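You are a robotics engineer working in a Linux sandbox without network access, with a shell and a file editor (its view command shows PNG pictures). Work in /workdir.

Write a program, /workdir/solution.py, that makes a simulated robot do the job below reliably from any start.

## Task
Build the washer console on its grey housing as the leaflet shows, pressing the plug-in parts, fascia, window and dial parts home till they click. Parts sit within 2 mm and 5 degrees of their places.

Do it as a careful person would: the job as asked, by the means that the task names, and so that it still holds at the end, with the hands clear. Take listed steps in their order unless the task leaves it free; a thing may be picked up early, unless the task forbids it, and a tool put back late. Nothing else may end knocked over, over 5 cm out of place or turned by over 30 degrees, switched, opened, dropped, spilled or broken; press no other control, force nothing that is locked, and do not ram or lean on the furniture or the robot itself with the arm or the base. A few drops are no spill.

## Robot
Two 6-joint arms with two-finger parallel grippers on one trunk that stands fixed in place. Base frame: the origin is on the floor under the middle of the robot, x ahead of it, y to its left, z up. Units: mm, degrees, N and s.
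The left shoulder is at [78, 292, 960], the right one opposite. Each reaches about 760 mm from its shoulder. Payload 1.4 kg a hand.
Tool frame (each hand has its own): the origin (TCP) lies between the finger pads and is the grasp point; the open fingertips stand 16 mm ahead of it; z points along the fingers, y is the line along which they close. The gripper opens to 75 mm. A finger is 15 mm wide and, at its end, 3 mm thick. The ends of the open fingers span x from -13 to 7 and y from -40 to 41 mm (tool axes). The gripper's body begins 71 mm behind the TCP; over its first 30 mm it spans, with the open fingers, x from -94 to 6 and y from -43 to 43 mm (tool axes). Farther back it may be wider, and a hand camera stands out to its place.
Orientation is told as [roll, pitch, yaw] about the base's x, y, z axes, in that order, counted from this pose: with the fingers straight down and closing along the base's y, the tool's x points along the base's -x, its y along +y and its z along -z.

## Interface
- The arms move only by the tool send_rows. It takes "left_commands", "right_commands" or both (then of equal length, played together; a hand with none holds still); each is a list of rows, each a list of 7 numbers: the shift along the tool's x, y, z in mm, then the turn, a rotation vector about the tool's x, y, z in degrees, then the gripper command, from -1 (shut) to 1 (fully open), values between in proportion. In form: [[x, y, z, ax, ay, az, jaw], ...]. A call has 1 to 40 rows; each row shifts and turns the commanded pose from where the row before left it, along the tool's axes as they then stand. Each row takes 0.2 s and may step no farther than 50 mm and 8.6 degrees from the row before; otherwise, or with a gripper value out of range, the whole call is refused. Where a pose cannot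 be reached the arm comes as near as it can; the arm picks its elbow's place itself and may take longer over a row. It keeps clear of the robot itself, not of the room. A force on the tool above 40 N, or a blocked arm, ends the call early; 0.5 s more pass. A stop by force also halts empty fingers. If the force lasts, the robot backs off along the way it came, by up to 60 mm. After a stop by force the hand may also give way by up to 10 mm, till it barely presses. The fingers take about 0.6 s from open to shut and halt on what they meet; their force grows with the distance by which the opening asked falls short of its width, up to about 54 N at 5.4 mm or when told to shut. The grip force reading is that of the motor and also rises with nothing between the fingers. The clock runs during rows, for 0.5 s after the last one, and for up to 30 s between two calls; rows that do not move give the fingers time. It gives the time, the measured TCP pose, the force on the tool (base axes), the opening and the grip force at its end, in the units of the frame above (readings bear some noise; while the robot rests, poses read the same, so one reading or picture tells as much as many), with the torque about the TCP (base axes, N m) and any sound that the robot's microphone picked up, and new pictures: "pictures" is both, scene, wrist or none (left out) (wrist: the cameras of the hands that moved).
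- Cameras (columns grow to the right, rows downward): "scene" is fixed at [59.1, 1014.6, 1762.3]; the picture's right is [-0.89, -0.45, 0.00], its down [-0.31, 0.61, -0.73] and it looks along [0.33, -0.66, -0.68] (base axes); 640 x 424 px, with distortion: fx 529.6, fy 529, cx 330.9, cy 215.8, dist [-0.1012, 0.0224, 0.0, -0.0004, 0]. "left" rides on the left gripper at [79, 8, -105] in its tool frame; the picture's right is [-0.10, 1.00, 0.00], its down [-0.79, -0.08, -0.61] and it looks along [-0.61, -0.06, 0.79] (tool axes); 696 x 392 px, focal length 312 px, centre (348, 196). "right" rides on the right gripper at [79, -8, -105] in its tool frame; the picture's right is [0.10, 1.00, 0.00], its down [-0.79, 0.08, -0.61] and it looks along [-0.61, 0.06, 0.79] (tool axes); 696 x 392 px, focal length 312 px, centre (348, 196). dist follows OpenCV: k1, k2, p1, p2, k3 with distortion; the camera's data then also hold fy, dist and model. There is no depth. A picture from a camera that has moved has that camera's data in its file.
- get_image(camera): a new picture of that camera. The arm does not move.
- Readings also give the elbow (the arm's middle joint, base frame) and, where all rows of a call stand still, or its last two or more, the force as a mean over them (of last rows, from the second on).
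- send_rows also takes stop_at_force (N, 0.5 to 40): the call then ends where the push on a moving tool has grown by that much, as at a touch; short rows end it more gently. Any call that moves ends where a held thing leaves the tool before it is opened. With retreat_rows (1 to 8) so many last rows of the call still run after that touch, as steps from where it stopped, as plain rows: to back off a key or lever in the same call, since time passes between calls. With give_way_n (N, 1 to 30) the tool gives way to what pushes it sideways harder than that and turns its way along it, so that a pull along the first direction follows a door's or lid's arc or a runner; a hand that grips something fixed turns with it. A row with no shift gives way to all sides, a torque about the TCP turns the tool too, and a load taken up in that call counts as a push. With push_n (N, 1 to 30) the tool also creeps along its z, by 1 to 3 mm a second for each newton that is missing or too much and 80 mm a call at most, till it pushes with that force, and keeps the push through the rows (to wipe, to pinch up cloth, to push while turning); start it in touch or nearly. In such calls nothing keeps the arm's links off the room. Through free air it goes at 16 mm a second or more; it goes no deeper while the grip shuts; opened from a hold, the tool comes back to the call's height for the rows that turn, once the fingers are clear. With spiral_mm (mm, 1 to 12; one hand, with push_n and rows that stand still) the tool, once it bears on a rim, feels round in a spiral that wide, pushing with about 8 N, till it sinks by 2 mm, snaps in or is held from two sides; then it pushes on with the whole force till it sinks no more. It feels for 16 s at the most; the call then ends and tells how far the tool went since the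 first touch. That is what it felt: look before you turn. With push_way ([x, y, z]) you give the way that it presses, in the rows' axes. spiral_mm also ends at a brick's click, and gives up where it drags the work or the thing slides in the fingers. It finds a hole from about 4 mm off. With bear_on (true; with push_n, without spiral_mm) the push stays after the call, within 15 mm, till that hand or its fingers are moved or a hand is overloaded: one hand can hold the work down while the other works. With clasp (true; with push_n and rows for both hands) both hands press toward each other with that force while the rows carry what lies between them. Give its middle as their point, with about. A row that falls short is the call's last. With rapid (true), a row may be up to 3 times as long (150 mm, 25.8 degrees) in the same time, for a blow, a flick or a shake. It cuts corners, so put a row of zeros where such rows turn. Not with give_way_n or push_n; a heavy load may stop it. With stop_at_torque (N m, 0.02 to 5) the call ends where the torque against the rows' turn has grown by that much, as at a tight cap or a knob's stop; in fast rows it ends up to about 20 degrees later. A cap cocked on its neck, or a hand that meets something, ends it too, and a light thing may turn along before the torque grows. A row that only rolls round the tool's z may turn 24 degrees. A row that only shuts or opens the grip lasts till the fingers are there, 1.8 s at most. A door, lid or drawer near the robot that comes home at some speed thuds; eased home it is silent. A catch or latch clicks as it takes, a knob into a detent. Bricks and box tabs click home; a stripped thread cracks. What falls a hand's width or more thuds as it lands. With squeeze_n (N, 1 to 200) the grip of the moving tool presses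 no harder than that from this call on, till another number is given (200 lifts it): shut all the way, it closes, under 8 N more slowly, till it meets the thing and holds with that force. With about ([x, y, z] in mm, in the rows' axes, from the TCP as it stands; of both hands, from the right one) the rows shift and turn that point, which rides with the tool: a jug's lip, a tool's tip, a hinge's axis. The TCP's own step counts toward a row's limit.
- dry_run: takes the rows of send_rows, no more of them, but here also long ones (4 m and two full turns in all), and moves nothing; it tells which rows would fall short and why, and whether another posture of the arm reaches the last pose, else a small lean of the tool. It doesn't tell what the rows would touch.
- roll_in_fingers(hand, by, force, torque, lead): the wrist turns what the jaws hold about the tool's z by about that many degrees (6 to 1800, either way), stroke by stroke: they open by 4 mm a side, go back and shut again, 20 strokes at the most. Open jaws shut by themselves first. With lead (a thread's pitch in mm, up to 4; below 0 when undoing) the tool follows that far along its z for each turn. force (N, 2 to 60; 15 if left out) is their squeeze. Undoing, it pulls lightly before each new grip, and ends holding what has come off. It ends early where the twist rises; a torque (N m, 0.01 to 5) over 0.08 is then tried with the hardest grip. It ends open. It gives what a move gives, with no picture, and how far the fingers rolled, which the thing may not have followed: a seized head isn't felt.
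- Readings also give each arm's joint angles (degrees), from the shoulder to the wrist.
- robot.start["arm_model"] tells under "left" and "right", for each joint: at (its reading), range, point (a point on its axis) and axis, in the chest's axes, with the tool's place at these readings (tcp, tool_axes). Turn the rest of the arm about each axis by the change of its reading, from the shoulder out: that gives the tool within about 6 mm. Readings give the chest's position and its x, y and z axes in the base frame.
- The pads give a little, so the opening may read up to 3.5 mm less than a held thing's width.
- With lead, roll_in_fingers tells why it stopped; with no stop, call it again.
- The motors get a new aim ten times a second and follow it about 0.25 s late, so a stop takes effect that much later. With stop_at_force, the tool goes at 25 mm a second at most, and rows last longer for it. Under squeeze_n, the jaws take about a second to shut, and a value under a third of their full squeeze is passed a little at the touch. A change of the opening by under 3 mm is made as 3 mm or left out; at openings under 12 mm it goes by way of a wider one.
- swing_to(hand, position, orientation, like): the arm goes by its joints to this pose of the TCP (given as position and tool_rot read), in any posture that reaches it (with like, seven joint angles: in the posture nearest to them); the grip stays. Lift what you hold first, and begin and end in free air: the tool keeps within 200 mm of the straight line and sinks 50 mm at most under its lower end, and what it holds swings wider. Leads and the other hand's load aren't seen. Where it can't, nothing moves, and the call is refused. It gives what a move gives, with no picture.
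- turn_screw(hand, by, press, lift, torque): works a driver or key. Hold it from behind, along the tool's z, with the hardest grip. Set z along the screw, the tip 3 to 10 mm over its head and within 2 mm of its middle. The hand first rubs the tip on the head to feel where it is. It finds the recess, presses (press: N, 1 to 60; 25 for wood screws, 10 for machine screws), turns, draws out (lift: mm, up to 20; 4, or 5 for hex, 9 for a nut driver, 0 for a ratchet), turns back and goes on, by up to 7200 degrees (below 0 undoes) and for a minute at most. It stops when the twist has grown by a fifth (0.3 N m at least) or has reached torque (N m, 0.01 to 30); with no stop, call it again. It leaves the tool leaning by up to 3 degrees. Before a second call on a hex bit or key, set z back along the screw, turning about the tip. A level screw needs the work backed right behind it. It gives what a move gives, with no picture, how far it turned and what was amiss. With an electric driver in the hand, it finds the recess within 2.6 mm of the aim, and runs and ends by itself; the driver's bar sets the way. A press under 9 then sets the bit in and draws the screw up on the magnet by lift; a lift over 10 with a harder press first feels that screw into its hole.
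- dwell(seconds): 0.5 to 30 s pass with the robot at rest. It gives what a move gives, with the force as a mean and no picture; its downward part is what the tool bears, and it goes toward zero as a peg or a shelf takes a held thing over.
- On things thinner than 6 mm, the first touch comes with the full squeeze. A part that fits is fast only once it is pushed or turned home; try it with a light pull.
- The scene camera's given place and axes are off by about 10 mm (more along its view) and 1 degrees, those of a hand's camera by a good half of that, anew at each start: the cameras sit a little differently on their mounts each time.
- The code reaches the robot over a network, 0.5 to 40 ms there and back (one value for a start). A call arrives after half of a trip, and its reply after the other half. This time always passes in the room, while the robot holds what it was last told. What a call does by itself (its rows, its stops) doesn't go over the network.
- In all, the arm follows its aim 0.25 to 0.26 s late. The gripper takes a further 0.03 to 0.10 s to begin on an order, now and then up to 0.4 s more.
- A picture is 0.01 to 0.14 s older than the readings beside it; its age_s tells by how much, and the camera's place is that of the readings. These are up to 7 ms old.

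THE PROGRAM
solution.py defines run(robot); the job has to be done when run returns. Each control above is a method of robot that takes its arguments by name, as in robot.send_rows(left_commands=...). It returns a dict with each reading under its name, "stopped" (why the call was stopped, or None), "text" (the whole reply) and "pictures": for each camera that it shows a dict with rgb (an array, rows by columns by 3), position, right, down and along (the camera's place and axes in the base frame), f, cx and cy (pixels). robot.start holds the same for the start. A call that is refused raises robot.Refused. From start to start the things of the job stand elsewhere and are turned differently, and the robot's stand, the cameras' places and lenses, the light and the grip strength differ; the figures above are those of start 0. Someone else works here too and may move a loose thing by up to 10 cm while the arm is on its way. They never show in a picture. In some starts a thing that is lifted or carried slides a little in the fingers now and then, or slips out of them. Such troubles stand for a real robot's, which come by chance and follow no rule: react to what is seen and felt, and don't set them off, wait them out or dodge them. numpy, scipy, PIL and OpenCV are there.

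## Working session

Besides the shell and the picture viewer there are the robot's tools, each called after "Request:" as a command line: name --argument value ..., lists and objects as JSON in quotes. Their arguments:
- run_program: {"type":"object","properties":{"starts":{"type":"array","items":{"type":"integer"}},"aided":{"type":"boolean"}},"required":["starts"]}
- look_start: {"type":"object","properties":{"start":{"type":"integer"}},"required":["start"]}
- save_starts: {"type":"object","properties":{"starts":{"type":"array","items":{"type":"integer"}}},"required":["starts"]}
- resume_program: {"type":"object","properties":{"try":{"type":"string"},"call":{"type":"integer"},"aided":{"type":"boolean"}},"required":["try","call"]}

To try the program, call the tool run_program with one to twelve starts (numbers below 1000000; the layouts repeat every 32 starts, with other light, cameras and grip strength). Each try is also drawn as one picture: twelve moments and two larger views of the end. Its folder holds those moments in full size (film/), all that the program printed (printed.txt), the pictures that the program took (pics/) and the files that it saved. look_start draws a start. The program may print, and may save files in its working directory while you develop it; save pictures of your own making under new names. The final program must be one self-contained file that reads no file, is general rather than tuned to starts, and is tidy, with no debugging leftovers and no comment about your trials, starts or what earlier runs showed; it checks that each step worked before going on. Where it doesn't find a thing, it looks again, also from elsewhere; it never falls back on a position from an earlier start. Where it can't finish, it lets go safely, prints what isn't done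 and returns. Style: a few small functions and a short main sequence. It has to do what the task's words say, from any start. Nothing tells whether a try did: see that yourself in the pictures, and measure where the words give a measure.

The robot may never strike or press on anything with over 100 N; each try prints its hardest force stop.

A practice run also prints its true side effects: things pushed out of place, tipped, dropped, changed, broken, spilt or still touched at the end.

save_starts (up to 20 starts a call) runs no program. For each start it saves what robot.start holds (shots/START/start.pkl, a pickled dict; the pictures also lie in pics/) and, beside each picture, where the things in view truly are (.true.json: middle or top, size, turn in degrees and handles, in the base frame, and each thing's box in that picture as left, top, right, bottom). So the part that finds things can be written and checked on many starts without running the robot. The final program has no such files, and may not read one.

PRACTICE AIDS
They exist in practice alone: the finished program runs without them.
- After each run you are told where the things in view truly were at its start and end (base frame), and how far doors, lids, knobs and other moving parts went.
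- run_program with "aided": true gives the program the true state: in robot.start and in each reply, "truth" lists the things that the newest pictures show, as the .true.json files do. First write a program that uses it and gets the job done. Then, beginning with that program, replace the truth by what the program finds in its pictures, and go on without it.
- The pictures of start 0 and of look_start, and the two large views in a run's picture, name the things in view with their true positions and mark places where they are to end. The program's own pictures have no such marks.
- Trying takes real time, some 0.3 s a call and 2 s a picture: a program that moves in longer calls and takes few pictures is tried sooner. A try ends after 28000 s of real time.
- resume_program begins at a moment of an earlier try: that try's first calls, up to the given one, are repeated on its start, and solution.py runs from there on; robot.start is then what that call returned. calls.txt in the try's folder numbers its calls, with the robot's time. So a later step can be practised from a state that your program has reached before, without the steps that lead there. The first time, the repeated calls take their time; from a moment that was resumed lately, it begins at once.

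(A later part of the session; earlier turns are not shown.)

```bash
cd /workdir; cat src/j_look*; cat src/i_find*
```

```text
# ---------------------------------------------------------------- looking over the table

NAMES = [step[0] for step in STEPS] + ["housing", "plug tray", "dial tray", "board rest", "leaflet", "bin"]
WHOLE, NOWHERE = ((170, -720), (1060, 720)), np.eye(4)
# The left hand's poses, mirrored for the right: the arm's heading, how far out, height, yaw and lean.
SURVEY = [(0, 200, 900, 0, -20), (0, 280, 950, -30, 0), (20, 440, 900, -90, -20), (-20, 440, 900, -60, 0),
          (-35, 330, 860, 0, 40), (-20, 440, 1000, 30, 20), (0, 360, 950, 30, 0), (0, 360, 950, 90, -20),
          (-20, 360, 950, 90, -20)]


def survey(world):
    """Looks over the table with both hands, calibrates the arms by what they see, and finds the things."""
    views = [arm.look(fresh=False) for arm in world.arms]
    for arm in world.arms[::-1]:
        park(world, arm)
    for arm in world.arms:
        arm.jaw = NARROW
        for way, out, z, yaw, leaning in SURVEY:
            pose = turn(2, way * arm.sign) @ hand_pose((out, 0, z), yaw * arm.sign, leaning)
            with contextlib.suppress(Trouble):
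                travel(world, arm, shift(60, 300 * arm.sign) @ pose)
                views.append(arm.look())
        park(world, arm)
        find_mount(arm, [view for view in views if view.arm is arm])
    align(world.arms, views)
    for large in (True, False):
        map_table(world, [Scan(view, []) for view in views])
        look_for(world, [name for name in NAMES if KINDS[name].large == large], views)
        adjust(world, views)
    if unknown(world):
        look_for(world, unknown(world), sweep(world))
    world.things += [Thing(name, NOWHERE) for name in unknown(world)]
    taken_soon = Relief([thing for thing in world.things if thing.kind.grips and thing.name != "board"]).top
    world.bare |= world.table & (widened(np.uint8(taken_soon > TABLE), 14) > 0)


def look_around(world, point, up, count=3):
    """Views of a point from about `up` above it and from different sides, by the nearer of the free hands."""
    views = []
    for arm in sorted(world.arms, key=lambda arm: -arm.sign * point[1]):
        if views or arm.held:
            continue
        poses, eyes = viewpoints(world, arm, point, (up, up + 50), (60, 110, 160, 220, 300, 380))
        sights, arm.jaw = unit(eyes - point), NARROW
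        worth = sights[:, 2] ** 0.5 / length(eyes - point)
        for _ in range(count + 3):
            if len(views) == count or not worth.any():
                break
            best = worth.argmax()
            worth *= np.minimum(length(sights - sights[best]) / 0.9, 1)
            with contextlib.suppress(Trouble):
                travel(world, arm, poses[best])
                observe(world, [arm])
                views.append(arm.view)
    return views


def sweep(world):
    """Close views of the whole table."""
    return [view for y in (-480, -290, -100, 100, 290, 480) for x in (280, 470, 660)
            for view in look_around(world, np.array([x, y, TABLE]), 200, 1)]


def look_for(world, names, views):
    """Searches some views for things that are not known yet."""
    if views:
        search(world, [Scan(view, world.things) for view in views], names, WHOLE)


def unknown(world):
    """The names of the parts that haven't been found."""
    wanted = collections.Counter(NAMES[:len(STEPS) + 1])
    return list((wanted - collections.Counter(thing.name for thing in world.things)).elements())


def topmost(world, thing):
    """The large thing that shows best of a thing and what is built onto it."""
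    large = [each for each in world.group(thing) if each is thing or each.kind.bulk > 5000]
    return max(large, key=lambda each: each.middle()[2])


def as_one(group):
    """A single thing with the shape of a thing and all that is built onto it."""
    base = group[0]
    solids = [solid.moved(apply(inv(base.pose), each.pose[:3, 3])) for each in group for solid in each.solids]
    return Thing(base.name, base.pose, Kind(solids, base.kind.colour) if group[1:] else base.kind, base.fallen)


def sightings(world, thing, known, views, area):
    """Scores and things, the best first: where in an area the views may show a thing, or where it was last."""
    if not views:
        return []
    scans = [Scan(view, known) for view in views]
    fits = [(refined(scans, thing, known, expected=0.7), thing)] if any(in_sight(view, thing) for view in views) else []
    if fits and may_lean(fits[0][0], thing, known):
        fits.append(best_lean(scans, thing, known, expected=0.6))
    for by_colour in (True, False):
        if all(score < (FOUND + 0.1 if thing.kind.large or not by_colour else 1) for score, _ in fits):
            fits += fits_in(world, scans, [thing], area, by_colour, True)
    return sorted((pair for pair in fits if pair[0] > 0), key=lambda pair: -pair[0])


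def find_again(world, thing):
    """Finds a thing anew, with all that is built onto it.

    It looks where the thing was, then farther off, then over the whole table, then closely at likely places.
    """
    group, views = world.group(thing), []
    known, radius = [other for other in world.things if other not in group], thing.kind.radius
    spots = [(thing.middle(), 140, 30), (thing.middle(), 240, 160), (None, 0, 0)]
    for spot, up, reach in spots:
        views += look_around(world, spot, up + radius / 2) if up else sweep(world)
        area = spot[:2] + np.array([[-1], [1]]) * (reach + radius) if up else WHOLE
        fits = sightings(world, as_one(group), known, views, area)
        if fits and fits[0][0] > FOUND:
            move = fits[0][1].pose @ inv(thing.pose)
            thing.alarms *= length(fits[0][1].pose[:3, 3] - thing.pose[:3, 3]) < 3
            for each in group:
                each.pose = move @ each.pose
            return
        for _, guess in fits if not up else ():
            if len(spots) < 9 and all(length(guess.middle() - other) > 30 for other, _, _ in spots[3:]):
                spots.append((guess.middle(), 140, 30))
    raise Lost(f"the {thing.name} can't be found")


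def check_there(world, arm, thing):
    """Looks at a loose thing, and gives up on it if it is not where it was."""
    outlines = observe(world, [arm])
    shown, edges = sum(len(each.local) for each in outlines if each.body is thing) > 25, support(outlines, thing)
    share = explained([Scan(arm.view, [other for other in world.things if other is not thing])], thing)
    gone = shown and edges + max(share, edges / 2) < 0.7 * 0.8 ** thing.alarms
    if gone or thing.kind.long and thing.alarms < 2 and slid(outlines, thing):
        thing.alarms += 1
        raise Trouble(f"the {thing.name} has moved")


def check_load(world, eyes):
    """Looks at what the first of the arms holds, and finds it anew if it has slid in the fingers."""
    arm, part = eyes[0], eyes[0].held
    outlines = observe(world, eyes, (0, -4, 4) if eyes[1:] else (0,))
    tool, swing = arm.tool(), min(12, 250 / part.kind.radius)
    guesses = [tool @ shift(5 * x, 0, 5 * z) @ turn(1, swing * pitch) @ arm.in_hand
               for x, z, pitch in itertools.product((0, -1, 1), repeat=3)]
    before, corners = part.pose, part.corners()
    best_guess(world, eyes, part, guesses, GRIP_DOUBT * [2, 1, 2, 1, 2, 1], tool)
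    plain = length(arm.view.project(part.corners()) - arm.view.project(corners)).max() > 3
    if 1.5 < length(part.corners() - corners).max() < (99 if plain else 5.5):
        arm.in_hand = inv(tool) @ part.pose
        return observe(world, eyes)
    part.pose = before
    return outlines


def misfit(part, place):
    """How far a part's foot is beside its place and above it, at the worst."""
    foot = part.kind.foot
    off = apply(inv(place) @ part.pose, foot) - foot
    return np.array([length(off[:, :2].mean(0) if part.kind.turns == ROUND else off[:, :2]).max(), off[:, 2].max()])


# ---------------------------------------------------------------- finding things

FOUND = 0.24  # the least score of a thing that is truly there


class Scan:
    """A view made ready for searching: how far each pixel sees, and how odd it looks for what is known to be there."""

    def __init__(self, view, known):
        self.view, self.eye, self.known = view, view.pose[:3, 3], []
        pixels = np.stack(np.meshgrid(*map(np.arange, view.size)), -1)
        self.rays = view.rays(pixels.reshape(-1, 2)).reshape(*pixels.shape[:2], 3).astype(np.float32)
        self.depth = cast([], self.eye, self.rays.reshape(-1, 3))[0].reshape(self.rays.shape[:2]).astype(np.float32)
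        self.odd = unlike(view.hues, BLUE_TOP).astype(np.float32)
        hidden = cast([*view.carried(), ROBOT], self.eye, self.rays[2::4, 2::4].reshape(-1, 3))[2] >= 0
        hidden = cv2.resize(hidden.reshape(self.depth[2::4, 2::4].shape).astype(np.uint8), view.size)
        self.depth[widened(hidden, 8) > 0] = 0
        for thing in known:
            self.add(thing)

    def add(self, thing):
        """Takes a thing as known. Nothing is looked for on things that aren't modelled closely."""
        self.known.append(thing)
        at = self.view.project(thing.corners())
        low, high = (np.clip(end, 0, self.view.size).astype(int) for end in (at.min(0) - 8, at.max(0) + 10))
        part = slice(low[1], high[1]), slice(low[0], high[0])
        rays, depth, odd = self.rays[part], self.depth[part], self.odd[part]
        if odd.size and in_sight(self.view, thing, 2000):
            far, colour, which = (a.reshape(*odd.shape, -1) for a in cast([thing], self.eye, rays.reshape(-1, 3)))
            on = ((which[..., 0] == 0) & (far[..., 0] < depth)).astype(np.uint8)
            if thing.kind.rough:
                depth[widened(on, 7) > 0] = 0
            else:
                unexplained = ndimage.minimum_filter(unlike(self.view.hues[part], colour, thing.kind.vague), 3)
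                depth[on > 0], odd[on > 0] = far[on > 0, 0], 0.8 * unexplained[on > 0]
                odd[widened(on, 2) > on] *= 0.4

    def gain(self, points, colour=None, vague=1):
        """How odd the points look, less how unlike a colour; and which of them the view shows."""
        at, to = self.view.project(points), points - self.eye
        shown = self.view.shows(at, 0) & (to @ self.view.pose[:3, 2] > 30) & (length(to) < sample(self.depth, at) + 4)
        wrong = 0 if colour is None else unlike(sample(self.view.hues, at), colour, vague)
        return (sample(self.odd, at) - wrong) * shown, shown

    def worth(self, point):
        """How much the view counts for a place."""
        to = point - self.eye
        return np.abs(to[..., 2]) / length(to) * np.minimum(300 / length(to), 1) ** 2

    def match(self, thing, shifts):
        """For each shift of a thing: the gain over its outline, in square mm, and the area shown."""
        at, far = self.view.project(thing.corners()), length(thing.middle() - self.eye)
        stride = max(np.sqrt(np.prod(np.ptp(at, axis=0)) / 300), 0.8)
        grid = np.mgrid[tuple(slice(low, high, stride) for low, high in zip(at.min(0), at.max(0)))].reshape(2, -1).T
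        rays = self.view.rays(grid)
        depth, colour, which = cast([thing] + (self.known if thing.solids[0].clear else []), self.eye, rays)
        if not (on := which == 0).any():
            return np.zeros((2, len(shifts)))
        area = (stride * far / self.view.focal[0]) ** 2 * (rays @ self.view.pose[:3, 2]) ** 3
        points = self.eye + rays[on] * depth[on, None] + shifts[:, None]
        return np.array(self.gain(points, colour[on], thing.kind.vague)) @ area[on]


def fused(scans, points, *colour):
    """The mean gain at the points over all scans that show them, and how well they are shown."""
    total, weight = np.zeros((2,) + points.shape[:-1], np.float32)
    for scan in scans:
        gain, shown = scan.gain(points, *colour)
        total += gain * scan.worth(points)
        weight += shown * scan.worth(points)
    return total / (weight + 0.05), weight


def candidates(scans, kind, points, usable, count, by_colour):
    """Where on a grid of 2 mm the pictures show the colour and the size of a kind: places and headings."""
    total, (long, wide) = np.zeros(usable.shape, np.float32), np.ptp(kind.solids[0].corners[:, :2], axis=0)
    colour = kind.colour * (1 if kind.large else SIDE_LIGHT ** 0.5) if by_colour else None
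    total[usable] = fused(scans, points[usable], colour, kind.vague)[0]
    total = total if kind.large else total.clip(0)
    span = np.arange(-int(kind.radius / 2) - 5, int(kind.radius / 2) + 6) * 2
    offsets, fits = np.dstack(np.meshgrid(span, span, indexing="ij")), []
    yaws = np.arange(0, 180, 3 if kind.large else 20 if long > wide + 15 else 180)
    for yaw in yaws:
        outside = (np.abs(offsets @ turn(2, yaw)[:2, :2]) - np.array([long, wide]) / 2).max(-1)
        inside, around = outside < 0, np.abs(outside - 5) < 5
        weight = 0.7 if kind.large else 0.3 if by_colour else inside.sum() / around.sum()
        fits.append(cv2.filter2D(total, -1, inside - weight * around, borderType=cv2.BORDER_CONSTANT))
    best = np.max(fits, axis=0)
    peaks = np.argwhere((best == ndimage.maximum_filter(best, 9)) & (best > 0.15 * best.max()) & (best > 1))
    peaks = sorted(map(tuple, peaks), key=lambda peak: -best[peak])[:2 if kind.large else count]
    return [(peak, yaws[np.argmax([fitted[peak] for fitted in fits])]) for peak in peaks]


def merit(scans, thing, shifts):
    """For each shift of a thing, its mean gain and its mean area in the scans."""
    weight = np.array([scan.worth(thing.middle()) for scan in scans])
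    return np.tensordot(weight / weight.sum(), [scan.match(thing, shifts) for scan in scans], 1)


def explained(scans, thing):
    """How well a thing's outline and colours explain what is odd in the scans, from 0 to 1."""
    gain, area = merit(scans, thing, np.zeros((1, 3)))[:, 0]
    return max(gain / (area + 20), 0) ** 0.5


def turn_by_pin(scans, housing):
    """Turns the bare housing half round if its pin shows at the other end."""
    pin, red = lattice(range(-4, 5, 2), range(-4, 5, 2), (8, 11, 14)) + (*PIN, 0), np.multiply(KEY_COLOURS["red"], 0.7)
    poses = housing.pose, housing.pose @ turn(2, 180)
    here, there = (fused(scans, apply(pose, pin), red)[0].clip(0).mean() for pose in poses)
    housing.pose = poses[bool(there > here + 0.01)]


def refined(scans, thing, known, doubt=None, expected=0):
    """Fits a thing to the edges in the scans. Gives its score, in which colours count less where it is expected."""
    views, fits = [scan.view for scan in scans], []
    for _ in range(2):
        if thing.kind is KINDS["housing"]:
            turn_by_pin(scans, thing)
        if thing.kind.rough:
            snap(views, thing, known)
        edges = refit(views, thing, lying_doubt(thing) if doubt is None else doubt, shift(*thing.middle()), known)
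        fits.append((max(explained(scans, thing), expected) * (edges + 0.3 * thing.kind.rough), thing.pose))
        if not thing.kind.long or not (by := slid([Outline(view, thing, known) for view in views], thing)):
            break
        thing.pose = thing.pose @ shift(by)
    score, thing.pose = max(fits, key=lambda pair: pair[0])
    return score


def likely_poses(scans, sought, place, rest):
    """Gains and things: how a thing that lies tilted as `rest` fills best what looks odd about `place`."""
    kind = sought.kind
    shifts = lattice(range(-3, 4), range(-3, 4), [0]) * np.clip(kind.radius / 8, 1.7, 3)
    step = 180 if kind.large else 10 if kind.radius > 25 else 20
    yaws = np.arange(0, 360 / (kind.turns if abs(rest[2, 2]) > 0.98 else 1), step)
    things = [Thing(sought.name, place @ turn(2, yaw) @ rest, kind) for yaw in yaws]
    gains = np.array([merit(scans, thing, shifts)[0] for thing in things])
    if np.abs(farthest := shifts[gains.max(0).argmax()]).max() == shifts.max() and gains.max() > 0:
        things = [Thing(thing.name, shift(*1.5 * farthest) @ thing.pose, kind) for thing in things]
        gains = np.array([merit(scans, thing, shifts)[0] for thing in things])
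    return [(gains[i].max(), Thing(sought.name, shift(*shifts[gains[i].argmax()]) @ things[i].pose, kind))
            for i in np.argsort(-gains.max(1))[:3]]


def best_pose(scans, sought, place, heading_seen, known, thorough):
    """The best fit of a kind of thing near a place: its score and the thing."""
    kind = sought.kind
    around = place + UP * min(kind.height, 12) + 0.6 * kind.radius * lattice((-1, 0, 1), (-1, 0, 1), [0])
    seen = [scan.gain(around[None], kind.colour)[1].mean() * scan.worth(place) for scan in scans]
    scans = [scans[i] for i in np.argsort(seen)[::-1][:4] if seen[i] > 0.2 * max(seen)]
    tried = [(gain, 1 if rest is kind.rests[0] else 0.85, thing)
             for rest in kind.rests + kind.falls * sought.fallen if scans
             for gain, thing in likely_poses(scans, sought, shift(*place) @ turn(2, heading_seen), rest)]
    fits = [(likely * refined(scans, thing, known), thing)
            for gain, likely, thing in tried if gain > max(0, 0.7 * max(each[0] for each in tried))]
    for score, thing in sorted(fits, key=lambda pair: -pair[0])[:thorough * (2 - kind.large)]:
        if score > 0.02 and may_lean(score, thing, known):
            fits.append(best_lean(scans, thing, known))
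        if score > 0.15 and abs(thing.pose[2, 2]) < 0.98:
            body = shift(*apply(thing.pose, kind.solids[0].middle))
            twin = Thing(thing.name, body @ turn(2, 180) @ inv(body) @ thing.pose, kind)
            fits.append((0.85 * refined(scans, twin, known), twin))
    return max(fits, key=lambda pair: pair[0], default=(0, None))


def may_lean(score, thing, known):
    """Whether a part fits poorly and lies close to another thing."""
    poor, surface = score < (FOUND + 0.1 if thing.kind.large else 0.45), apply(thing.pose, thing.kind.surface)
    return poor and bool(thing.kind.grips) and any(other.distance(surface).min() < 6 for other in known)


def best_lean(scans, thing, known, expected=0):
    """The best fit of a part that may lean on another thing: its score and the part."""
    relief, tried, large = Relief(known), [], thing.kind.large
    shifts = lattice(range(-2, 3), range(-2, 3), [0]) * (4 if large else 2)
    frame = shift(*thing.middle()) @ turn(2, heading(thing.pose[:3, 0]))
    steepness = np.minimum(45 / np.ptp(apply(inv(frame), thing.corners()), axis=0)[[1, 0, 2]], 1)
    tilts = [apply(turn(2, way), (tilt, 0, 0)) * steepness
             for way, tilt in lattice(range(0, 360, 45), (15, 35, 60)[:2 + large])]
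    for tilt in tilts + [np.zeros(3)] * large:
        guess = Thing(thing.name, frame @ twist(np.r_[0, 0, 0, tilt]) @ inv(frame) @ thing.pose)
        guess.pose = resting(relief, guess)
        gains = merit(scans, guess, shifts)[0]
        guess.pose = shift(*shifts[gains.argmax()]) @ guess.pose
        tried.append((gains.max(), guess))
    fits = [(0.85 * refined(scans, guess, known, np.array([2, 2, 2, 8, 8, 8]) * (1 + large), expected), guess)
            for _, guess in sorted(tried, key=lambda pair: -pair[0])[:4]]
    return max(fits, key=lambda pair: pair[0])


def fits_in(world, scans, sought, area, by_colour, thorough):
    """Scores and things: where in an area some like-sized things may be, the likeliest first."""
    known, large = scans[0].known, sought[0].kind.large
    grid = np.dstack(np.meshgrid(*[np.arange(a, b, 2.0) for a, b in zip(*area)], indexing="ij"))
    under = Relief([thing for thing in known if not (large or thing.kind.rough)])
    floor = np.dstack([grid, ndimage.median_filter(under.top[cell_of(grid)], 5)])
    usable = world.table[cell_of(grid)] & (large or fused(scans, floor + 5 * UP)[0] > 0.2)
    counts = collections.Counter(thing.name for thing in sought)
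    fits = [best_pose(scans, thing, floor[cell] + lift * UP, yaw, known, thorough)
            for thing in {thing.name: thing for thing in sought}.values() for lift in thing.kind.lifts
            for cell, yaw in candidates(scans, thing.kind, floor + (lift + thing.kind.level) * UP, usable,
                                        counts[thing.name] + 3, by_colour)]
    return sorted(fits, key=lambda pair: -pair[0])


def search_once(world, scans, names, area, by_colour=True, thorough=False):
    """Adds to the world those of some like-sized things that it finds in an area. Gives the names left."""
    found, left = [], list(names)
    for score, thing in fits_in(world, scans, [Thing(name, np.eye(4)) for name in names], area, by_colour, thorough):
        if score > FOUND and thing.name in left and not any(overlap(thing, other) for other in found):
            found.append(thing)
            left.remove(thing.name)
    world.things += found
    for scan, thing in itertools.product(scans, found):
        scan.add(thing)
    return left


def search(world, scans, names, area):
    """Looks for the large things one by one, then for the small ones as long as any turn up. Gives the names left."""
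    large = sorted((name for name in names if KINDS[name].large), key=lambda name: -KINDS[name].bulk)
    missing = [name for name in large if search_once(world, scans, [name], area)]
    small, before = [name for name in names if name not in large], []
    while small and small != before:
        before = small
        for by_colour, thorough in ((True, False), (True, True), (False, True)):
            if small == before:
                small = search_once(world, scans, small, area, by_colour, thorough)
    return missing + small


def overlap(a, b):
    return min(a.distance(b.middle()[None])[0], b.distance(a.middle()[None])[0]) < 2


def map_table(world, scans):
    """Notes where the table top is, and where it is bare."""
    grid = lattice(*[np.arange(0, n, 4) + c for n, c in zip(CELLS, CORNER)], [TABLE]).reshape(*CELLS // 4, 3)
    odd, weight = fused(scans, grid)
    bare = cv2.morphologyEx(((odd < 0.4) & (weight > 0.05)).astype(np.uint8), cv2.MORPH_OPEN, np.ones((5, 5)))
    _, labels, sizes, _ = cv2.connectedComponentsWithStats(bare)
    wide = np.argwhere(np.isin(labels, 1 + np.flatnonzero(sizes[1:, 4] > 0.1 * sizes[1:, 4].max())))
    corners = cv2.boxPoints(cv2.minAreaRect(wide[:, ::-1].astype(np.int32)))
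    table = cv2.fillConvexPoly(np.zeros_like(bare), corners.astype(np.int32), 1)
    world.table, world.bare = (np.kron(cells, np.ones((4, 4))) > 0
                               for cells in (cv2.erode(table, np.ones((5, 5))), bare & table))


def adjust(world, views):
    """Fits the joints' flaws and the things to all the views at once."""
    things = [thing for thing in world.things if not thing.kind.rough]
    for reaches in ((6, 5, 4), (4, 3, 3), (3, 2, 2)):
        frees = [Flaws(arm, views) for arm in world.arms]
        frees += [Free([thing], lying_doubt(thing) * [8, 8, 1, 1, 1, 8], shift(*thing.middle())) for thing in things]
        frees += [Free([view], np.array([0.4, 0.4, 0.4, 0.1, 0.1, 0.1]), view.pose) for view in views]
        fit([outline for view in views for outline in outlines_in(view, things)], frees, reaches)
        for view in views:
            view.arm.place(view)
```

```bash
cd /workdir; cat dev/trace.py; cat dev/droptest.py; cat dev/lib.py; cat dev/ed.py; cat dev/pr.sh; cat dev/mkcp.py; cat dev/flatset.py
```

```text
# ======================= dev only: logging, overlays, checkpoints
import os,pickle,time,resource
T0=time.time()
def angle(a, b): return np.degrees(np.arccos(np.clip(np.dot(a, b), -1, 1)))
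def wrap(degrees): return (degrees + 180) % 360 - 180
Arm.force=property(lambda a:np.array(a.reply[a.side+'_contact_force']) if hasattr(a,'reply') else np.zeros(3))
np.set_printoptions(precision=1,suppress=True,linewidth=200)
CALLS=[0]; SHOT=[0]
LOG=open('log.txt','w'); NOTES=[]
def P(*a): print(f'{CALLS[0]:4d}',*[f'{x:.2f}' if isinstance(x,(float,np.floating)) else x for x in a],flush=True,file=LOG)
class Spy:
    def __init__(s,robot): s.r=robot; s.start=robot.start; s.Refused=robot.Refused; s.truth=None
    def __getattr__(s,k):
        f=getattr(s.r,k)
        def g(**kw):
            CALLS[0]+=1; r=f(**kw)
            if k=='get_image': s.truth=r.get('truth')
            if k!='dry_run' and (r.get('heard') or r.get('stopped')): P('   #',r.get('heard') or '',r.get('stopped') or '')
            if k!='dry_run' and 'out of reach' in r.get('text',''): P('   #',[l for l in r['text'].split('\n') if 'out of reach' in l])
            if k=='dry_run' and 'short' in r['text']: WHY.append(r['text'][r['text'].find('('):][:75])
            return r
        return g
def draw(view,outs,s=2,g=0.7):
    im=cv2.resize((255*(view.rgb.clip(0,255)/255)**g).astype(np.uint8)[:,:,::-1].copy(),None,fx=s,fy=s,interpolation=cv2.INTER_CUBIC)
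    for o in outs:
        if not len(o.local): continue
        o.measure(2); m=o.misses()[0]; at=o.pixels()[0]
        for (x,y),w,e in zip((at+.5)*s-.5,o.weight,m):
            cv2.circle(im,(int(round(x*8)),int(round(y*8))),8,(0,255,0) if w>.2 and abs(e)<.8 else (0,0,255),-1,cv2.LINE_AA,3)
    return im
def wrap_fn(name,after=None,before=None,cls=None):
    f=getattr(cls,name) if cls else globals()[name]
    def g(*a,**k):
        b=before(*a,**k) if before else None
        r=f(*a,**k)
        if after: after(r,b,*a,**k)
        return r
    setattr(cls,name,g) if cls else globals().__setitem__(name,g)
def _obs(outs,b,world,arms,*x):
    os.makedirs('my',exist_ok=True)
    for i,a in enumerate(arms): cv2.imwrite(f'my/{CALLS[0]-len(arms)+1+i:04d}.jpg',draw(a.view,[o for o in outs if o.view is a.view]),[1,80])
    for i,a in enumerate(arms): cv2.imwrite(f'my/{CALLS[0]-len(arms)+1+i:04d}r.jpg',a.view.raw['rgb'][:,:,::-1],[1,95])
    pickle.dump(dict(state(world),views=[(a.side,{k:v for k,v in a.view.raw.items() if k in('f','cx','cy')},a.view.pose,a.view.width) for a in arms]),open(f'my/{CALLS[0]:04d}.pkl','wb'))
    P('      obs',*[f'{x.side[0]} drift {untwist(inv(x.tool_at(x.q,x.play))@x.tool())}'+(f' sup {support(outs,x.held):.2f}' if x.held else '') for x in arms])
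wrap_fn('observe',_obs)
wrap_fn('__init__',lambda r,b,v,pic,*a:setattr(v,'raw',pic),cls=View)
def state(world):
    return dict(n=CALLS[0],things=[(t.name,t.pose,world.things.index(t.host) if t.host else None) for t in world.things],
      arms=[{k:(world.things.index(v) if k=='held' and v else v) for k,v in a.__dict__.items() if k not in('robot','reply','view')} for a in world.arms])
def checkpoint(world,tag):
    st=dict(state(world),bare=np.packbits(world.bare),table=np.packbits(world.table))
    pickle.dump(st,open(f'cp_{st["n"]}.pkl','wb')); P('CHECKPOINT',tag,f'cpu {time.process_time():.0f} real {time.time()-T0:.0f} mem {resource.getrusage(0).ru_maxrss//1024}')
def restore(robot,path):
    st=pickle.load(open(path,'rb')); CALLS[0]=st['n']; w=World.__new__(World)
    w.things=[Thing(n,p,None,n in st.get('fallen',())) for n,p,h in st['things']]; w.bare,w.table=(np.unpackbits(st[k])[:CELLS.prod()].reshape(CELLS).astype(bool) for k in('bare','table'))
    for t,(n,p,h) in zip(w.things,st['things']): t.host=None if h is None else w.things[h]
    w.arms=[]
    for d in st['arms']:
        a=Arm.__new__(Arm); a.__dict__.update(d); a.robot=robot; a.gripped=d.get('gripped',0); a.held=None if d['held'] is None else w.things[d['held']]; w.arms.append(a)
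    return w
def where(t): return f'{t.name} {t.middle().round()} yaw {heading(t.pose[:3,0]):.0f} tilt {angle(t.pose[:3,2],UP):.0f}'
def _tr(self,*a): Exception.__init__(self,*a); NOTES.append(f'{CALLS[0]} {a[0]}') if 'clear way' not in a[0] else 0; P('TROUBLE',*a,*(WHY if 'clear way' in a[0] or 'reach' in a[0] else []))
Trouble.__init__=_tr
wrap_fn('survey',lambda r,b,w:(P('SURVEY unknown',unknown(w),*[where(t) for t in w.things if t.name in('housing','board','fascia')]),checkpoint(w,'survey')))
wrap_fn('install',lambda r,b,w,name,*a:checkpoint(w,'DONE '+name))
wrap_fn('sweep',lambda r,b,w:P('SWEEP',len(r)))
LAST={}
wrap_fn('refined',lambda r,b,s,t,*a,**k:LAST.__setitem__(t.pose.tobytes(),r))
def _fa(r,b,w,t):
    P('  found',where(t),f'moved {length(t.middle()-apply(b,t.kind.middle)):.1f} {angle(b[:3,2],t.pose[:3,2]):.0f} best {max(LAST.values()):.2f}')
wrap_fn('find_again',_fa,lambda w,t:(LAST.clear(),t.pose.copy())[1])
wrap_fn('drag',lambda r,b,w,p,a,t,pull:NOTES.append(f'drag {p.name}'),lambda w,p,a,t,pull:P('DRAG',p.name,a.side,pull,f'lean {lean(t):.0f} roll {t[2,1]:.2f}',apply(t,(0,0,16))-p.middle()))
wrap_fn('next_move',lambda m,b,w,part,goal:P('MOVE none') if not m else P('MOVE',part.name,m.arm.side,f'w {m.width:.0f} cost {m.cost:.1f}','final' if m.final else f'via {m.put[:2,3].round()} tilt {angle(m.put[:3,2],UP):.0f}',f'leans {lean(m.pick@m.grasp):.0f} {lean(m.put@m.grasp):.0f}'))
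wrap_fn('take',lambda r,b,w,part,m:P('  taken w',m.arm.width,'in hand',untwist(m.arm.in_hand@m.grasp)))
wrap_fn('explained',lambda r,b,*a:LAST.__setitem__('e',0) or globals().__setitem__('EXPL',r))
wrap_fn('support',lambda r,b,o,t=None:t and globals().__setitem__('SUP',r))
_check_there=check_there
def check_there(w,a,t):
    b=t.middle(); globals().update(SUP=-1.,EXPL=-1.)
    try: _check_there(w,a,t)
    finally: P('    there edges',SUP,'share',EXPL,'moved',t.middle()-b)
wrap_fn('check_load',lambda r,b,w,e:P('    load',untwist(e[0].in_hand@inv(b)),'sup',support(r,e[0].held),'base',support(r,topmost(w,w.named('housing')[0])),'w',e[0].width),lambda w,e:e[0].in_hand.copy())
wrap_fn('call_watcher',lambda r,b,w,a,pl:P('    watcher',(r[1].tool()@r[1].mount)[:3,3]-pl[:3,3] if len(r)>1 else None))
wrap_fn('line_up',lambda r,b,w,e,pl,x:P('    lined',untwist(inv(pl())@e[0].held.pose)))
_misfit=misfit
def misfit(part,place):
    import sys
    r=_misfit(part,place); c=sys._getframe(1).f_code.co_name
    if c!='check_load' and r[0]<12: P('    misfit',c,r,untwist(inv(place)@part.pose))
    return r
wrap_fn('best_guess',lambda r,b,w,arms,t,g,*a:P('    guess',r,untwist(inv(g[0])@t.pose)))
wrap_fn('pressing',before=lambda a,pose,pt,f:P(f'      press {f}',(a.tool()-pose)[:3,3],a.force),cls=Arm)
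wrap_fn('press',lambda r,b,a,*x:P('    PRESS',r),cls=Arm)
wrap_fn('poke',lambda r,b,w,p,pt:(P('  POKED',r),NOTES.append(f'poke {p.name} {r}')))
wrap_fn('glide',lambda r,b,a,p:P('      glide',a.side[0],(a.told-a.aim)[:3,3],a.force) if length((a.told-a.aim)[:3,3])>12 or length(a.force)>7 else 0,cls=Arm)
wrap_fn('grip',lambda r,b,a,w,**k:P('    shut',a.width) if not w else 0,cls=Arm)
wrap_fn('recover',lambda r,b,w:P('  recovered'))
wrap_fn('put_aside',before=lambda w,a:P('  put aside',a.held.name))
WHY=[]
wrap_fn('route',lambda r,b,a,rel,*st:WHY.append('route' if r else 'none'))
wrap_fn('clear_route',before=lambda w,a,p,*x:(WHY.clear(),WHY.extend([a.tool()[:3,3].round(),p[:3,3].round(),w.other(a).tool()[:3,3].round()])))
_run=run
RESUME=None
def run(robot):
    spy=Spy(robot)
    try: _run(spy) if not RESUME else _resume(spy)
    finally: print(f'cpu {time.process_time():.0f} real {time.time()-T0:.0f} mem {resource.getrusage(0).ru_maxrss//1024};','; '.join(NOTES)[-700:])
def _resume(spy):
    w=restore(spy,RESUME)
    for step in STEPS[sum(t.host is not None for t in w.things):][:UPTO]: install(w,*step)
    for a in w.arms: park(w,a)
# dev only: lets each part fall once during its first carry, to exercise the recovery
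ALIAS={'console housing':'housing','circuit board':'board','console fascia':'fascia','film capacitor':'capacitor','time display':'display','selector rotor':'rotor','display window':'window','dial bezel':'bezel','programme grip':'knob','centre cap':'cap','trim holder':'dial tray','parts holder':'plug tray'}
DROPPED=[]; RNG=np.random.default_rng(); ONLY=None
_glide=Arm.glide
def glide(self,poses):
    if not self.held or self.held in DROPPED or (ONLY and self.held.name not in ONLY): return _glide(self,poses)
    aims=[aim for a,b in itertools.pairwise([self.aim,*map(self.as_told,poses)]) for aim in between(a,b,38,7.6)][:35]
    angles=joints(self.sign,np.array([self.aim]*2+aims+[aims[-1]]*2))
    aims=[links(self.sign,q)[-1] for q in ndimage.convolve1d(angles,np.array([1,2,3,2,1])/9,axis=0,mode='nearest')]
    way=np.cumsum([0]+[length((a-b)[:3,3]) for a,b in itertools.pairwise(aims)])
    k=max(1,int(np.searchsorted(way,RNG.uniform(0,way[-1])))-1); aims=aims[:k+2]
    rows=[[*map(float, untwist(inv(a) @ b)), self.jaw] for a, b in itertools.pairwise([self.aim, *aims])]
    for r in rows[k:]: r[6]=float(np.clip((self.width+12)/37.5-1,-1,1))
    self.read(self.robot.send_rows(**{self.side+'_commands':rows})); self.aim=self.told
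    DROPPED.append(self.held); P('DROP',self.held.name,f'row {k} of {len(way)} at',self.held.middle().round(),f'tilt {angle(self.held.pose[:3,2],UP):.0f}')
    self.grip(0)
    raise Trouble('dropped')
Arm.glide=glide
def _truth(r,b,w,t):
    tr=[x for a in w.arms for x in (getattr(a,'seen',None) or []) if ALIAS.get(x['name'],x['name'].replace(' push',''))==t.name]
    if tr and t in DROPPED:
        x=min(tr,key=lambda x:length(t.middle()-x['centre'])); P('  truth',x['centre'],'yaw',x.get('yaw'),'tilt',x.get('tilt'))
wrap_fn('find_again',_truth,lambda w,t:[setattr(a,'seen',[]) for a in w.arms])
wrap_fn('look',lambda r,b,a,*x,**k:setattr(a,'seen',getattr(a,'seen',[])+(a.reply.get('truth') or [])),cls=Arm)
def _steps(w,steps):
    for step in steps:
        try: install(w,*step)
        except Lost as e:
            P('LOST',step[0],e); NOTES.append(f'LOST {step[0]}'); recover(w)
            if step[0] in('board','fascia'): break
    for a in w.arms*2:
        with contextlib.suppress(Trouble): park(w,a)
def _run(robot):
    w=World(robot); survey(w); _steps(w,STEPS)
def _resume(spy):
    w=restore(spy,RESUME); _steps(w,STEPS[sum(t.host is not None for t in w.things):][:UPTO])
import glob,pickle,sys,os,time
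for f in sorted(glob.glob('/workdir/src/[a-z]_*.py')): exec(compile(open(f).read(),f,'exec'))
exec(open('/workdir/dev/extra.py').read())
sys.path.insert(0,'/workdir'); from mont import mont
np.set_printoptions(precision=2,suppress=True,linewidth=170)
def things1():
    N=['board','housing','fascia','key frame','red key','blue key','grey key','grey key','grey key','green key','light ring','buzzer','relay','relay','capacitor','display','rotor','knob','bezel','cap','window','plug tray','dial tray']
    T=[Thing(n,p) for n,p in zip(N,pickle.load(open('/workdir/dev/ob1.pkl','rb'))+pickle.load(open('/workdir/dev/ob2.pkl','rb')))]
    T[15].pose=shift(502,404,740)@turn(2,-46)@KINDS['display'].rests[0]
    T[16].pose=raised(T[16].pose,740-T[16].corners()[:,2].min())
    return T+[Thing('leaflet',shift(690,30,740)@turn(2,-90)),Thing('bin',shift(740,470,740)@turn(2,-90))]
def draw(view,outs,s=2,g=0.7):
    im=cv2.resize((255*(view.rgb.clip(0,255)/255)**g).astype(np.uint8)[:,:,::-1].copy(),None,fx=s,fy=s,interpolation=cv2.INTER_CUBIC)
    for o in outs:
        if not len(o.local): continue
        o.measure(2); m=o.misses()[0]; at=o.pixels()[0]
        for (x,y),w,e in zip((at+.5)*s-.5,o.weight,m):
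            cv2.circle(im,(int(round(x*8)),int(round(y*8))),8,(0,255,0) if w>.2 and abs(e)<.8 else (0,0,255),-1,cv2.LINE_AA,3)
    return im
class Fake:
    def __init__(s,n): s.start=pickle.load(open(f'/workdir/shots/{n}/start.pkl','rb'))
ALIAS={'console housing':'housing','circuit board':'board','console fascia':'fascia','film capacitor':'capacitor','time display':'display','selector rotor':'rotor','display window':'window','dial bezel':'bezel','programme grip':'knob','centre cap':'cap','trim holder':'dial tray','parts holder':'plug tray'}
def truths(st,L):
    out={}
    for l in [st]+L:
        for t in l.get('truth') or []: out[t['name'],tuple(t['centre'])]=dict(t,kind=ALIAS.get(t['name'],t['name'].replace(' push','')))
    return list(out.values())
LOGS={int(f.split('start')[1].split('/')[0]):f for f in sorted(glob.glob('/workdir/runs/03[12]*/log.pkl'))}
def load_survey(n):
    st,L=pickle.load(open(LOGS[n],'rb')); w=World(type('R',(),dict(start=st))); V=[]; first={}
    for l in [dict(side=a.side,pic=st['pictures'][a.side],q=a.q,play=0,width=a.width) for a in w.arms]+L:
        v=View(l['pic']); v.arm=w.arms[l['side']=='right']; v.q,v.play,v.width=l['q'],l['play'],l['width']; v.arm.place(v); V.append(v)
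    return w,V,truths(st,L)
def ortho(V,z=745,s=1.,box=(150,-620,900,620)):
    x0,y0,x1,y1=box; P=np.stack(np.meshgrid(np.arange(y1,y0,-1/s),np.arange(x1,x0,-1/s))[::-1]+(0,) if 0 else [*np.meshgrid(np.arange(y1,y0,-1/s),np.arange(x1,x0,-1/s))[::-1]],-1); P=np.dstack([P,np.full(P.shape[:2],z)])
    acc=np.zeros(P.shape); W=np.zeros(P.shape[:2])+1e-9
    for v in V:
        px=np.stack(np.meshgrid(np.arange(0,696,4),np.arange(0,392,4)),-1); hid=cast(v.carried(),v.pose[:3,3],v.rays(px.reshape(-1,2)))[2].reshape(px.shape[:2])>=0
        hid=cv2.dilate(hid.astype(np.float32),np.ones((7,7))); p=v.project(P); d=P-v.pose[:3,3]
        w=v.shows(p)*(d@v.pose[:3,2]>30)*(1-sample(hid,p/4))*(np.abs(d[...,2])/length(d)**2*300)**4; acc+=w[...,None]*sample(v.rgb,p); W+=w
    return np.ascontiguousarray((acc/W[...,None]).clip(0,255).astype(np.uint8)[:,:,::-1])
VERBOSE=0
def check(w,T):
    out=[];E=[]
    for t in T:
        c=[x for x in w.things if x.name==t['kind']]
        if not c: out.append(f"MISSING {t['kind']}"); continue
        x=min(c,key=lambda x:length(x.middle()-t['centre'])); e=x.middle()-t['centre']; E.append(e)
    E=np.array(E); med=np.median(E,0)
    for t in T:
        c=[x for x in w.things if x.name==t['kind']]
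        if not c: continue
        x=min(c,key=lambda x:length(x.middle()-t['centre'])); e=x.middle()-t['centre']; tilt=angle(x.pose[:3,2],UP)
        dy=wrap(heading(x.pose[:3,0])-t['yaw']); dy=0 if x.kind.turns>2 else wrap(dy*x.kind.turns)/x.kind.turns
        if length(e-med)>3.5 or abs(tilt-t['tilt'])>6 or (abs(dy)>5 and abs(x.pose[2,0])<.5): out.append(f"{t['kind']} {e} tilt {tilt:.0f}/{t['tilt']} yaw {dy:.0f}")
    print('  median',med,'sd',np.median(np.abs(E-med),0)*1.48,*out,sep=' | ')
def load_state(n,tag):
    w,V,T=load_survey(n); th,fl=pickle.load(open(f'/workdir/dev/{tag}{n}.pkl','rb')); w.things=[Thing(*x) for x in th]
    for a,f in zip(w.arms,fl): a.flaws,a.mount=f
    for v in V: v.arm.place(v)
    return w,V,T
def save_state(w,n,tag): pickle.dump(([(x.name,x.pose) for x in w.things],[(a.flaws,a.mount) for a in w.arms]),open(f'/workdir/dev/{tag}{n}.pkl','wb'))
def errs(w,T):
    return ' '.join(f"{t['kind']} {(x.middle()-t['centre']).round(1)} {wrap(2*(heading(x.pose[:3,0])-t['yaw']))/2:.1f}" for t in T for x in w.named(t['kind']) if x.kind.radius>60)
def against(w,n):
    G=[Thing(*x) for x in pickle.load(open(f'/workdir/dev/gt{n}.pkl','rb'))[0]]; out=[]
    for g in G:
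        c=w.named(g.name)
        if not c: out.append('MISSING '+g.name); continue
        x=min(c,key=lambda x:length(x.middle()-g.middle())); e=x.middle()-g.middle(); a=angle(x.pose[:3,2],g.pose[:3,2]); b=angle(x.pose[:3,0],g.pose[:3,0]); b=0 if g.kind.turns>2 else min(b,180-b) if g.kind.turns==2 else b
        if length(e)>3+30*g.kind.rough or a>8 or b>8: out.append(f'{g.name} {e} {a:.0f} {b:.0f}')
    print('  ',*out,'| low:',[(x.name,round(float(x.score),2)) for x in w.things if x.score<.38],sep=' ; ')
def rundir(r): return sorted(glob.glob(f'/workdir/runs/{r}*'))[0]
def load_cp(r,n):
    """world at checkpoint n, or at the observation n (with its views)"""
    d=rundir(r); cps=sorted(int(f.split('cp_')[1][:-4]) for f in glob.glob(d+'/cp_*.pkl')); st=pickle.load(open(f'{d}/cp_{max([c for c in cps if c<=n] or cps[:1])}.pkl','rb'))
    if os.path.exists(f'{d}/my/{n:04d}.pkl'): st.update(pickle.load(open(f'{d}/my/{n:04d}.pkl','rb')))
    w=World.__new__(World); w.things=[Thing(n_,p) for n_,p,h in st['things']]; w.bare,w.table=(np.unpackbits(st[k])[:CELLS.prod()].reshape(CELLS).astype(bool) for k in('bare','table'))
    for t,(n_,p,h) in zip(w.things,st['things']): t.host=None if h is None else w.things[h]
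    w.arms=[]
    for x in st['arms']:
        a=Arm.__new__(Arm); a.__dict__.update(x); a.held=None if x['held'] is None else w.things[x['held']]; w.arms.append(a)
    for i,(side,pic,pose,width) in enumerate(st.get('views',[])):
        a=w.arms[side=='right']; a.view=v=View(dict(pic,rgb=cv2.imread(f"{d}/my/{n-len(st['views'])+1+i:04d}r.jpg")[:,:,::-1]),pose); v.arm=a; v.riders=[Body(finger_solids(width)+PALM[:1],inv(a.mount))]; w.view=v
    return w
def where(t): return f'{t.name} {t.middle().round()} yaw {heading(t.pose[:3,0]):.0f} tilt {angle(t.pose[:3,2],UP):.0f}'
def say(m): return f"{m.arm.side} w {m.width:.0f} {'final' if m.final else f'via {m.put[:2,3].round()} tilt {angle(m.put[:3,2],UP):.0f}'} leans {lean(m.pick@m.grasp):.0f} {lean(m.put@m.grasp):.0f} yaw {heading(-(m.pick@m.grasp)[:3,0]):.0f}"
def replay(run,n):
    """world at observation n, with arm.look giving the recorded views"""
    w=load_cp(run,n); st=pickle.load(open(f'{rundir(run)}/my/{n:04d}.pkl','rb')); eyes=[w.arms[s=='right'] for s,*_ in st['views']]
    for a in eyes:
        v=a.view; v.q,v.play,v.width=a.q,a.play,a.width
        a.look=(lambda a:lambda:(a.place(a.view),a.view)[1])(a)
    return w,eyes
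import json
def run_survey(run):
    """world and views of the survey of a recorded run (before any fitting), and the world that the run made of it"""
    d=rundir(run); n=int(d.split('start')[1]); st=pickle.load(open(f'/workdir/shots/{n}/start.pkl','rb')); w=World(type('R',(),dict(start=st)))
    ref=load_cp(run,62); V=[]
    def pic(f):
        p=json.load(open(f[:-4]+'.json')); p['rgb']=cv2.imread(f)[:,:,::-1]; return p
    for a in w.arms:
        v=View(st['pictures'][a.side]); v.arm,v.q,v.play,v.width=a,a.q,0,a.width; a.place(v); V.append(v)
    for a,r in zip(w.arms,ref.arms):
        M=inv(a.told)@told_pose(st['pictures'][a.side]); fs=sorted((f for f in glob.glob(d+f'/pics/*_{a.side}.png')),key=lambda f:int(os.path.basename(f).split('_')[0]))[1:10]
        last=-50
        for f in fs:
            p=pic(f); v=View(p); v.arm,v.q,v.width=a,joints(a.sign,told_pose(p)@inv(M)),r.width
            v.play=float(np.clip(last-v.q[0],-PLAY,PLAY)); last=v.q[0]; a.place(v); V.append(v)
    return w,V,ref
def calibrated(run):
    """as run_survey, with the run's own calibration"""
    w,V,ref=run_survey(run)
    for a,r in zip(w.arms,ref.arms): a.flaws,a.mount=r.flaws.copy(),r.mount.copy()
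    for v in V: v.arm.place(v)
    return w,V,ref
def offline_survey(w,V):
    for a in w.arms: find_mount(a,[v for v in V if v.arm is a])
    align(w.arms,V)
    find_things(w,V)
def find_things(world,views):
    for large in (True, False):
        map_table(world, [Scan(view, []) for view in views])
        search(world, [Scan(view, world.things) for view in views], [name for name in NAMES if KINDS[name].large == large], WHOLE)
        adjust(world, views)
def sub(f,a,b,n=1):
    f='/workdir/src/'+f+'.py' if '/' not in f else f
    s=open(f).read(); assert a in s,(f,a); open(f,'w').write(s.replace(a,b) if n==0 else s.replace(a,b,n))
def cut(f,a,b,new):
    """replace from the start of a up to (not including) b"""
    f='/workdir/src/'+f+'.py' if '/' not in f else f
    s=open(f).read(); i=s.index(a); j=len(s) if b is None else s.index(b,i+1); open(f,'w').write(s[:i]+new+s[j:])
#!/bin/bash
# pr.sh RUN [exclude regex]
d=$(ls -d /workdir/runs/$1* | head -1); grep -v -E "${2:-  obs|  press }" $(ls $d/log.txt $d/printed.txt 2>/dev/null | head -1) | uniq -c | sed -E 's/^ +1 //; s/ +/ /g; s/\[ /[/g; s/\.([] ])/\1/g' | cut -c1-200
# mkcp.py RUN call [fallen name]: makes a checkpoint from the state saved at an observation
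import sys,glob,pickle
d=sorted(glob.glob(f'/workdir/runs/{sys.argv[1]}*'))[-1]; n=int(sys.argv[2])
cps=sorted(int(f.split('cp_')[1][:-4]) for f in glob.glob(d+'/cp_*.pkl')); st=pickle.load(open(f'{d}/cp_{max(c for c in cps if c<=n)}.pkl','rb'))
st.update(pickle.load(open(f'{d}/my/{n:04d}.pkl','rb'))); st['fallen']=sys.argv[3:]; pickle.dump(st,open(f'/workdir/dev/made_{n}.pkl','wb'))
exec(open('/workdir/dev/lib.py').read())
def finds(run,names):
    out=[]
    for l in open(rundir(run)+'/log.txt'):
        m=re.match(r'\s*(\d+)\s+found (.*?) \[(.*?)\] yaw (\S+) tilt (\d+)',l)
        if m and m[2] in names: out.append((run,int(m[1]),m[2],np.array(m[3].split(),float),float(m[4]),int(m[5])))
    return out
def views_at(run,n,k=3):
    ns=sorted(int(f[-8:-4]) for f in glob.glob(rundir(run)+'/my/*.pkl')); ns=[x for x in ns if x<=n][-k:]
    ws=[load_cp(run,x) for x in ns]; return ws[-1],[w.view for w in ws]
def crop(v,p,half,S):
    far=length(p-v.pose[:3,3]); h=half*312/far; s=S/(2*h); x,y=v.project(p)
    return cv2.warpAffine((255*(v.rgb.clip(0,255)/255)**.7).astype(np.uint8)[:,:,::-1].copy(),np.array([[s,0,(h-x)*s],[0,s,(h-y)*s]]),(S,S),flags=cv2.INTER_CUBIC)
if __name__=='__main__':
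    name=sys.argv[1]; ims=[];labs=[]
    for r in sys.argv[2:]:
        for run,n,_,p,yaw,tilt in finds(r,[name]):
            if 20<tilt<160: continue
            w,V=views_at(run,n); V.sort(key=lambda v:length(p-v.pose[:3,3]))
            for v in V[:2]: ims.append(crop(v,p,KINDS[name].radius*1.25,150)); labs.append(f'{run[9:]} {n} t{tilt}')
    mont(ims,'/workdir/v/a.png',8,1,labs)
```

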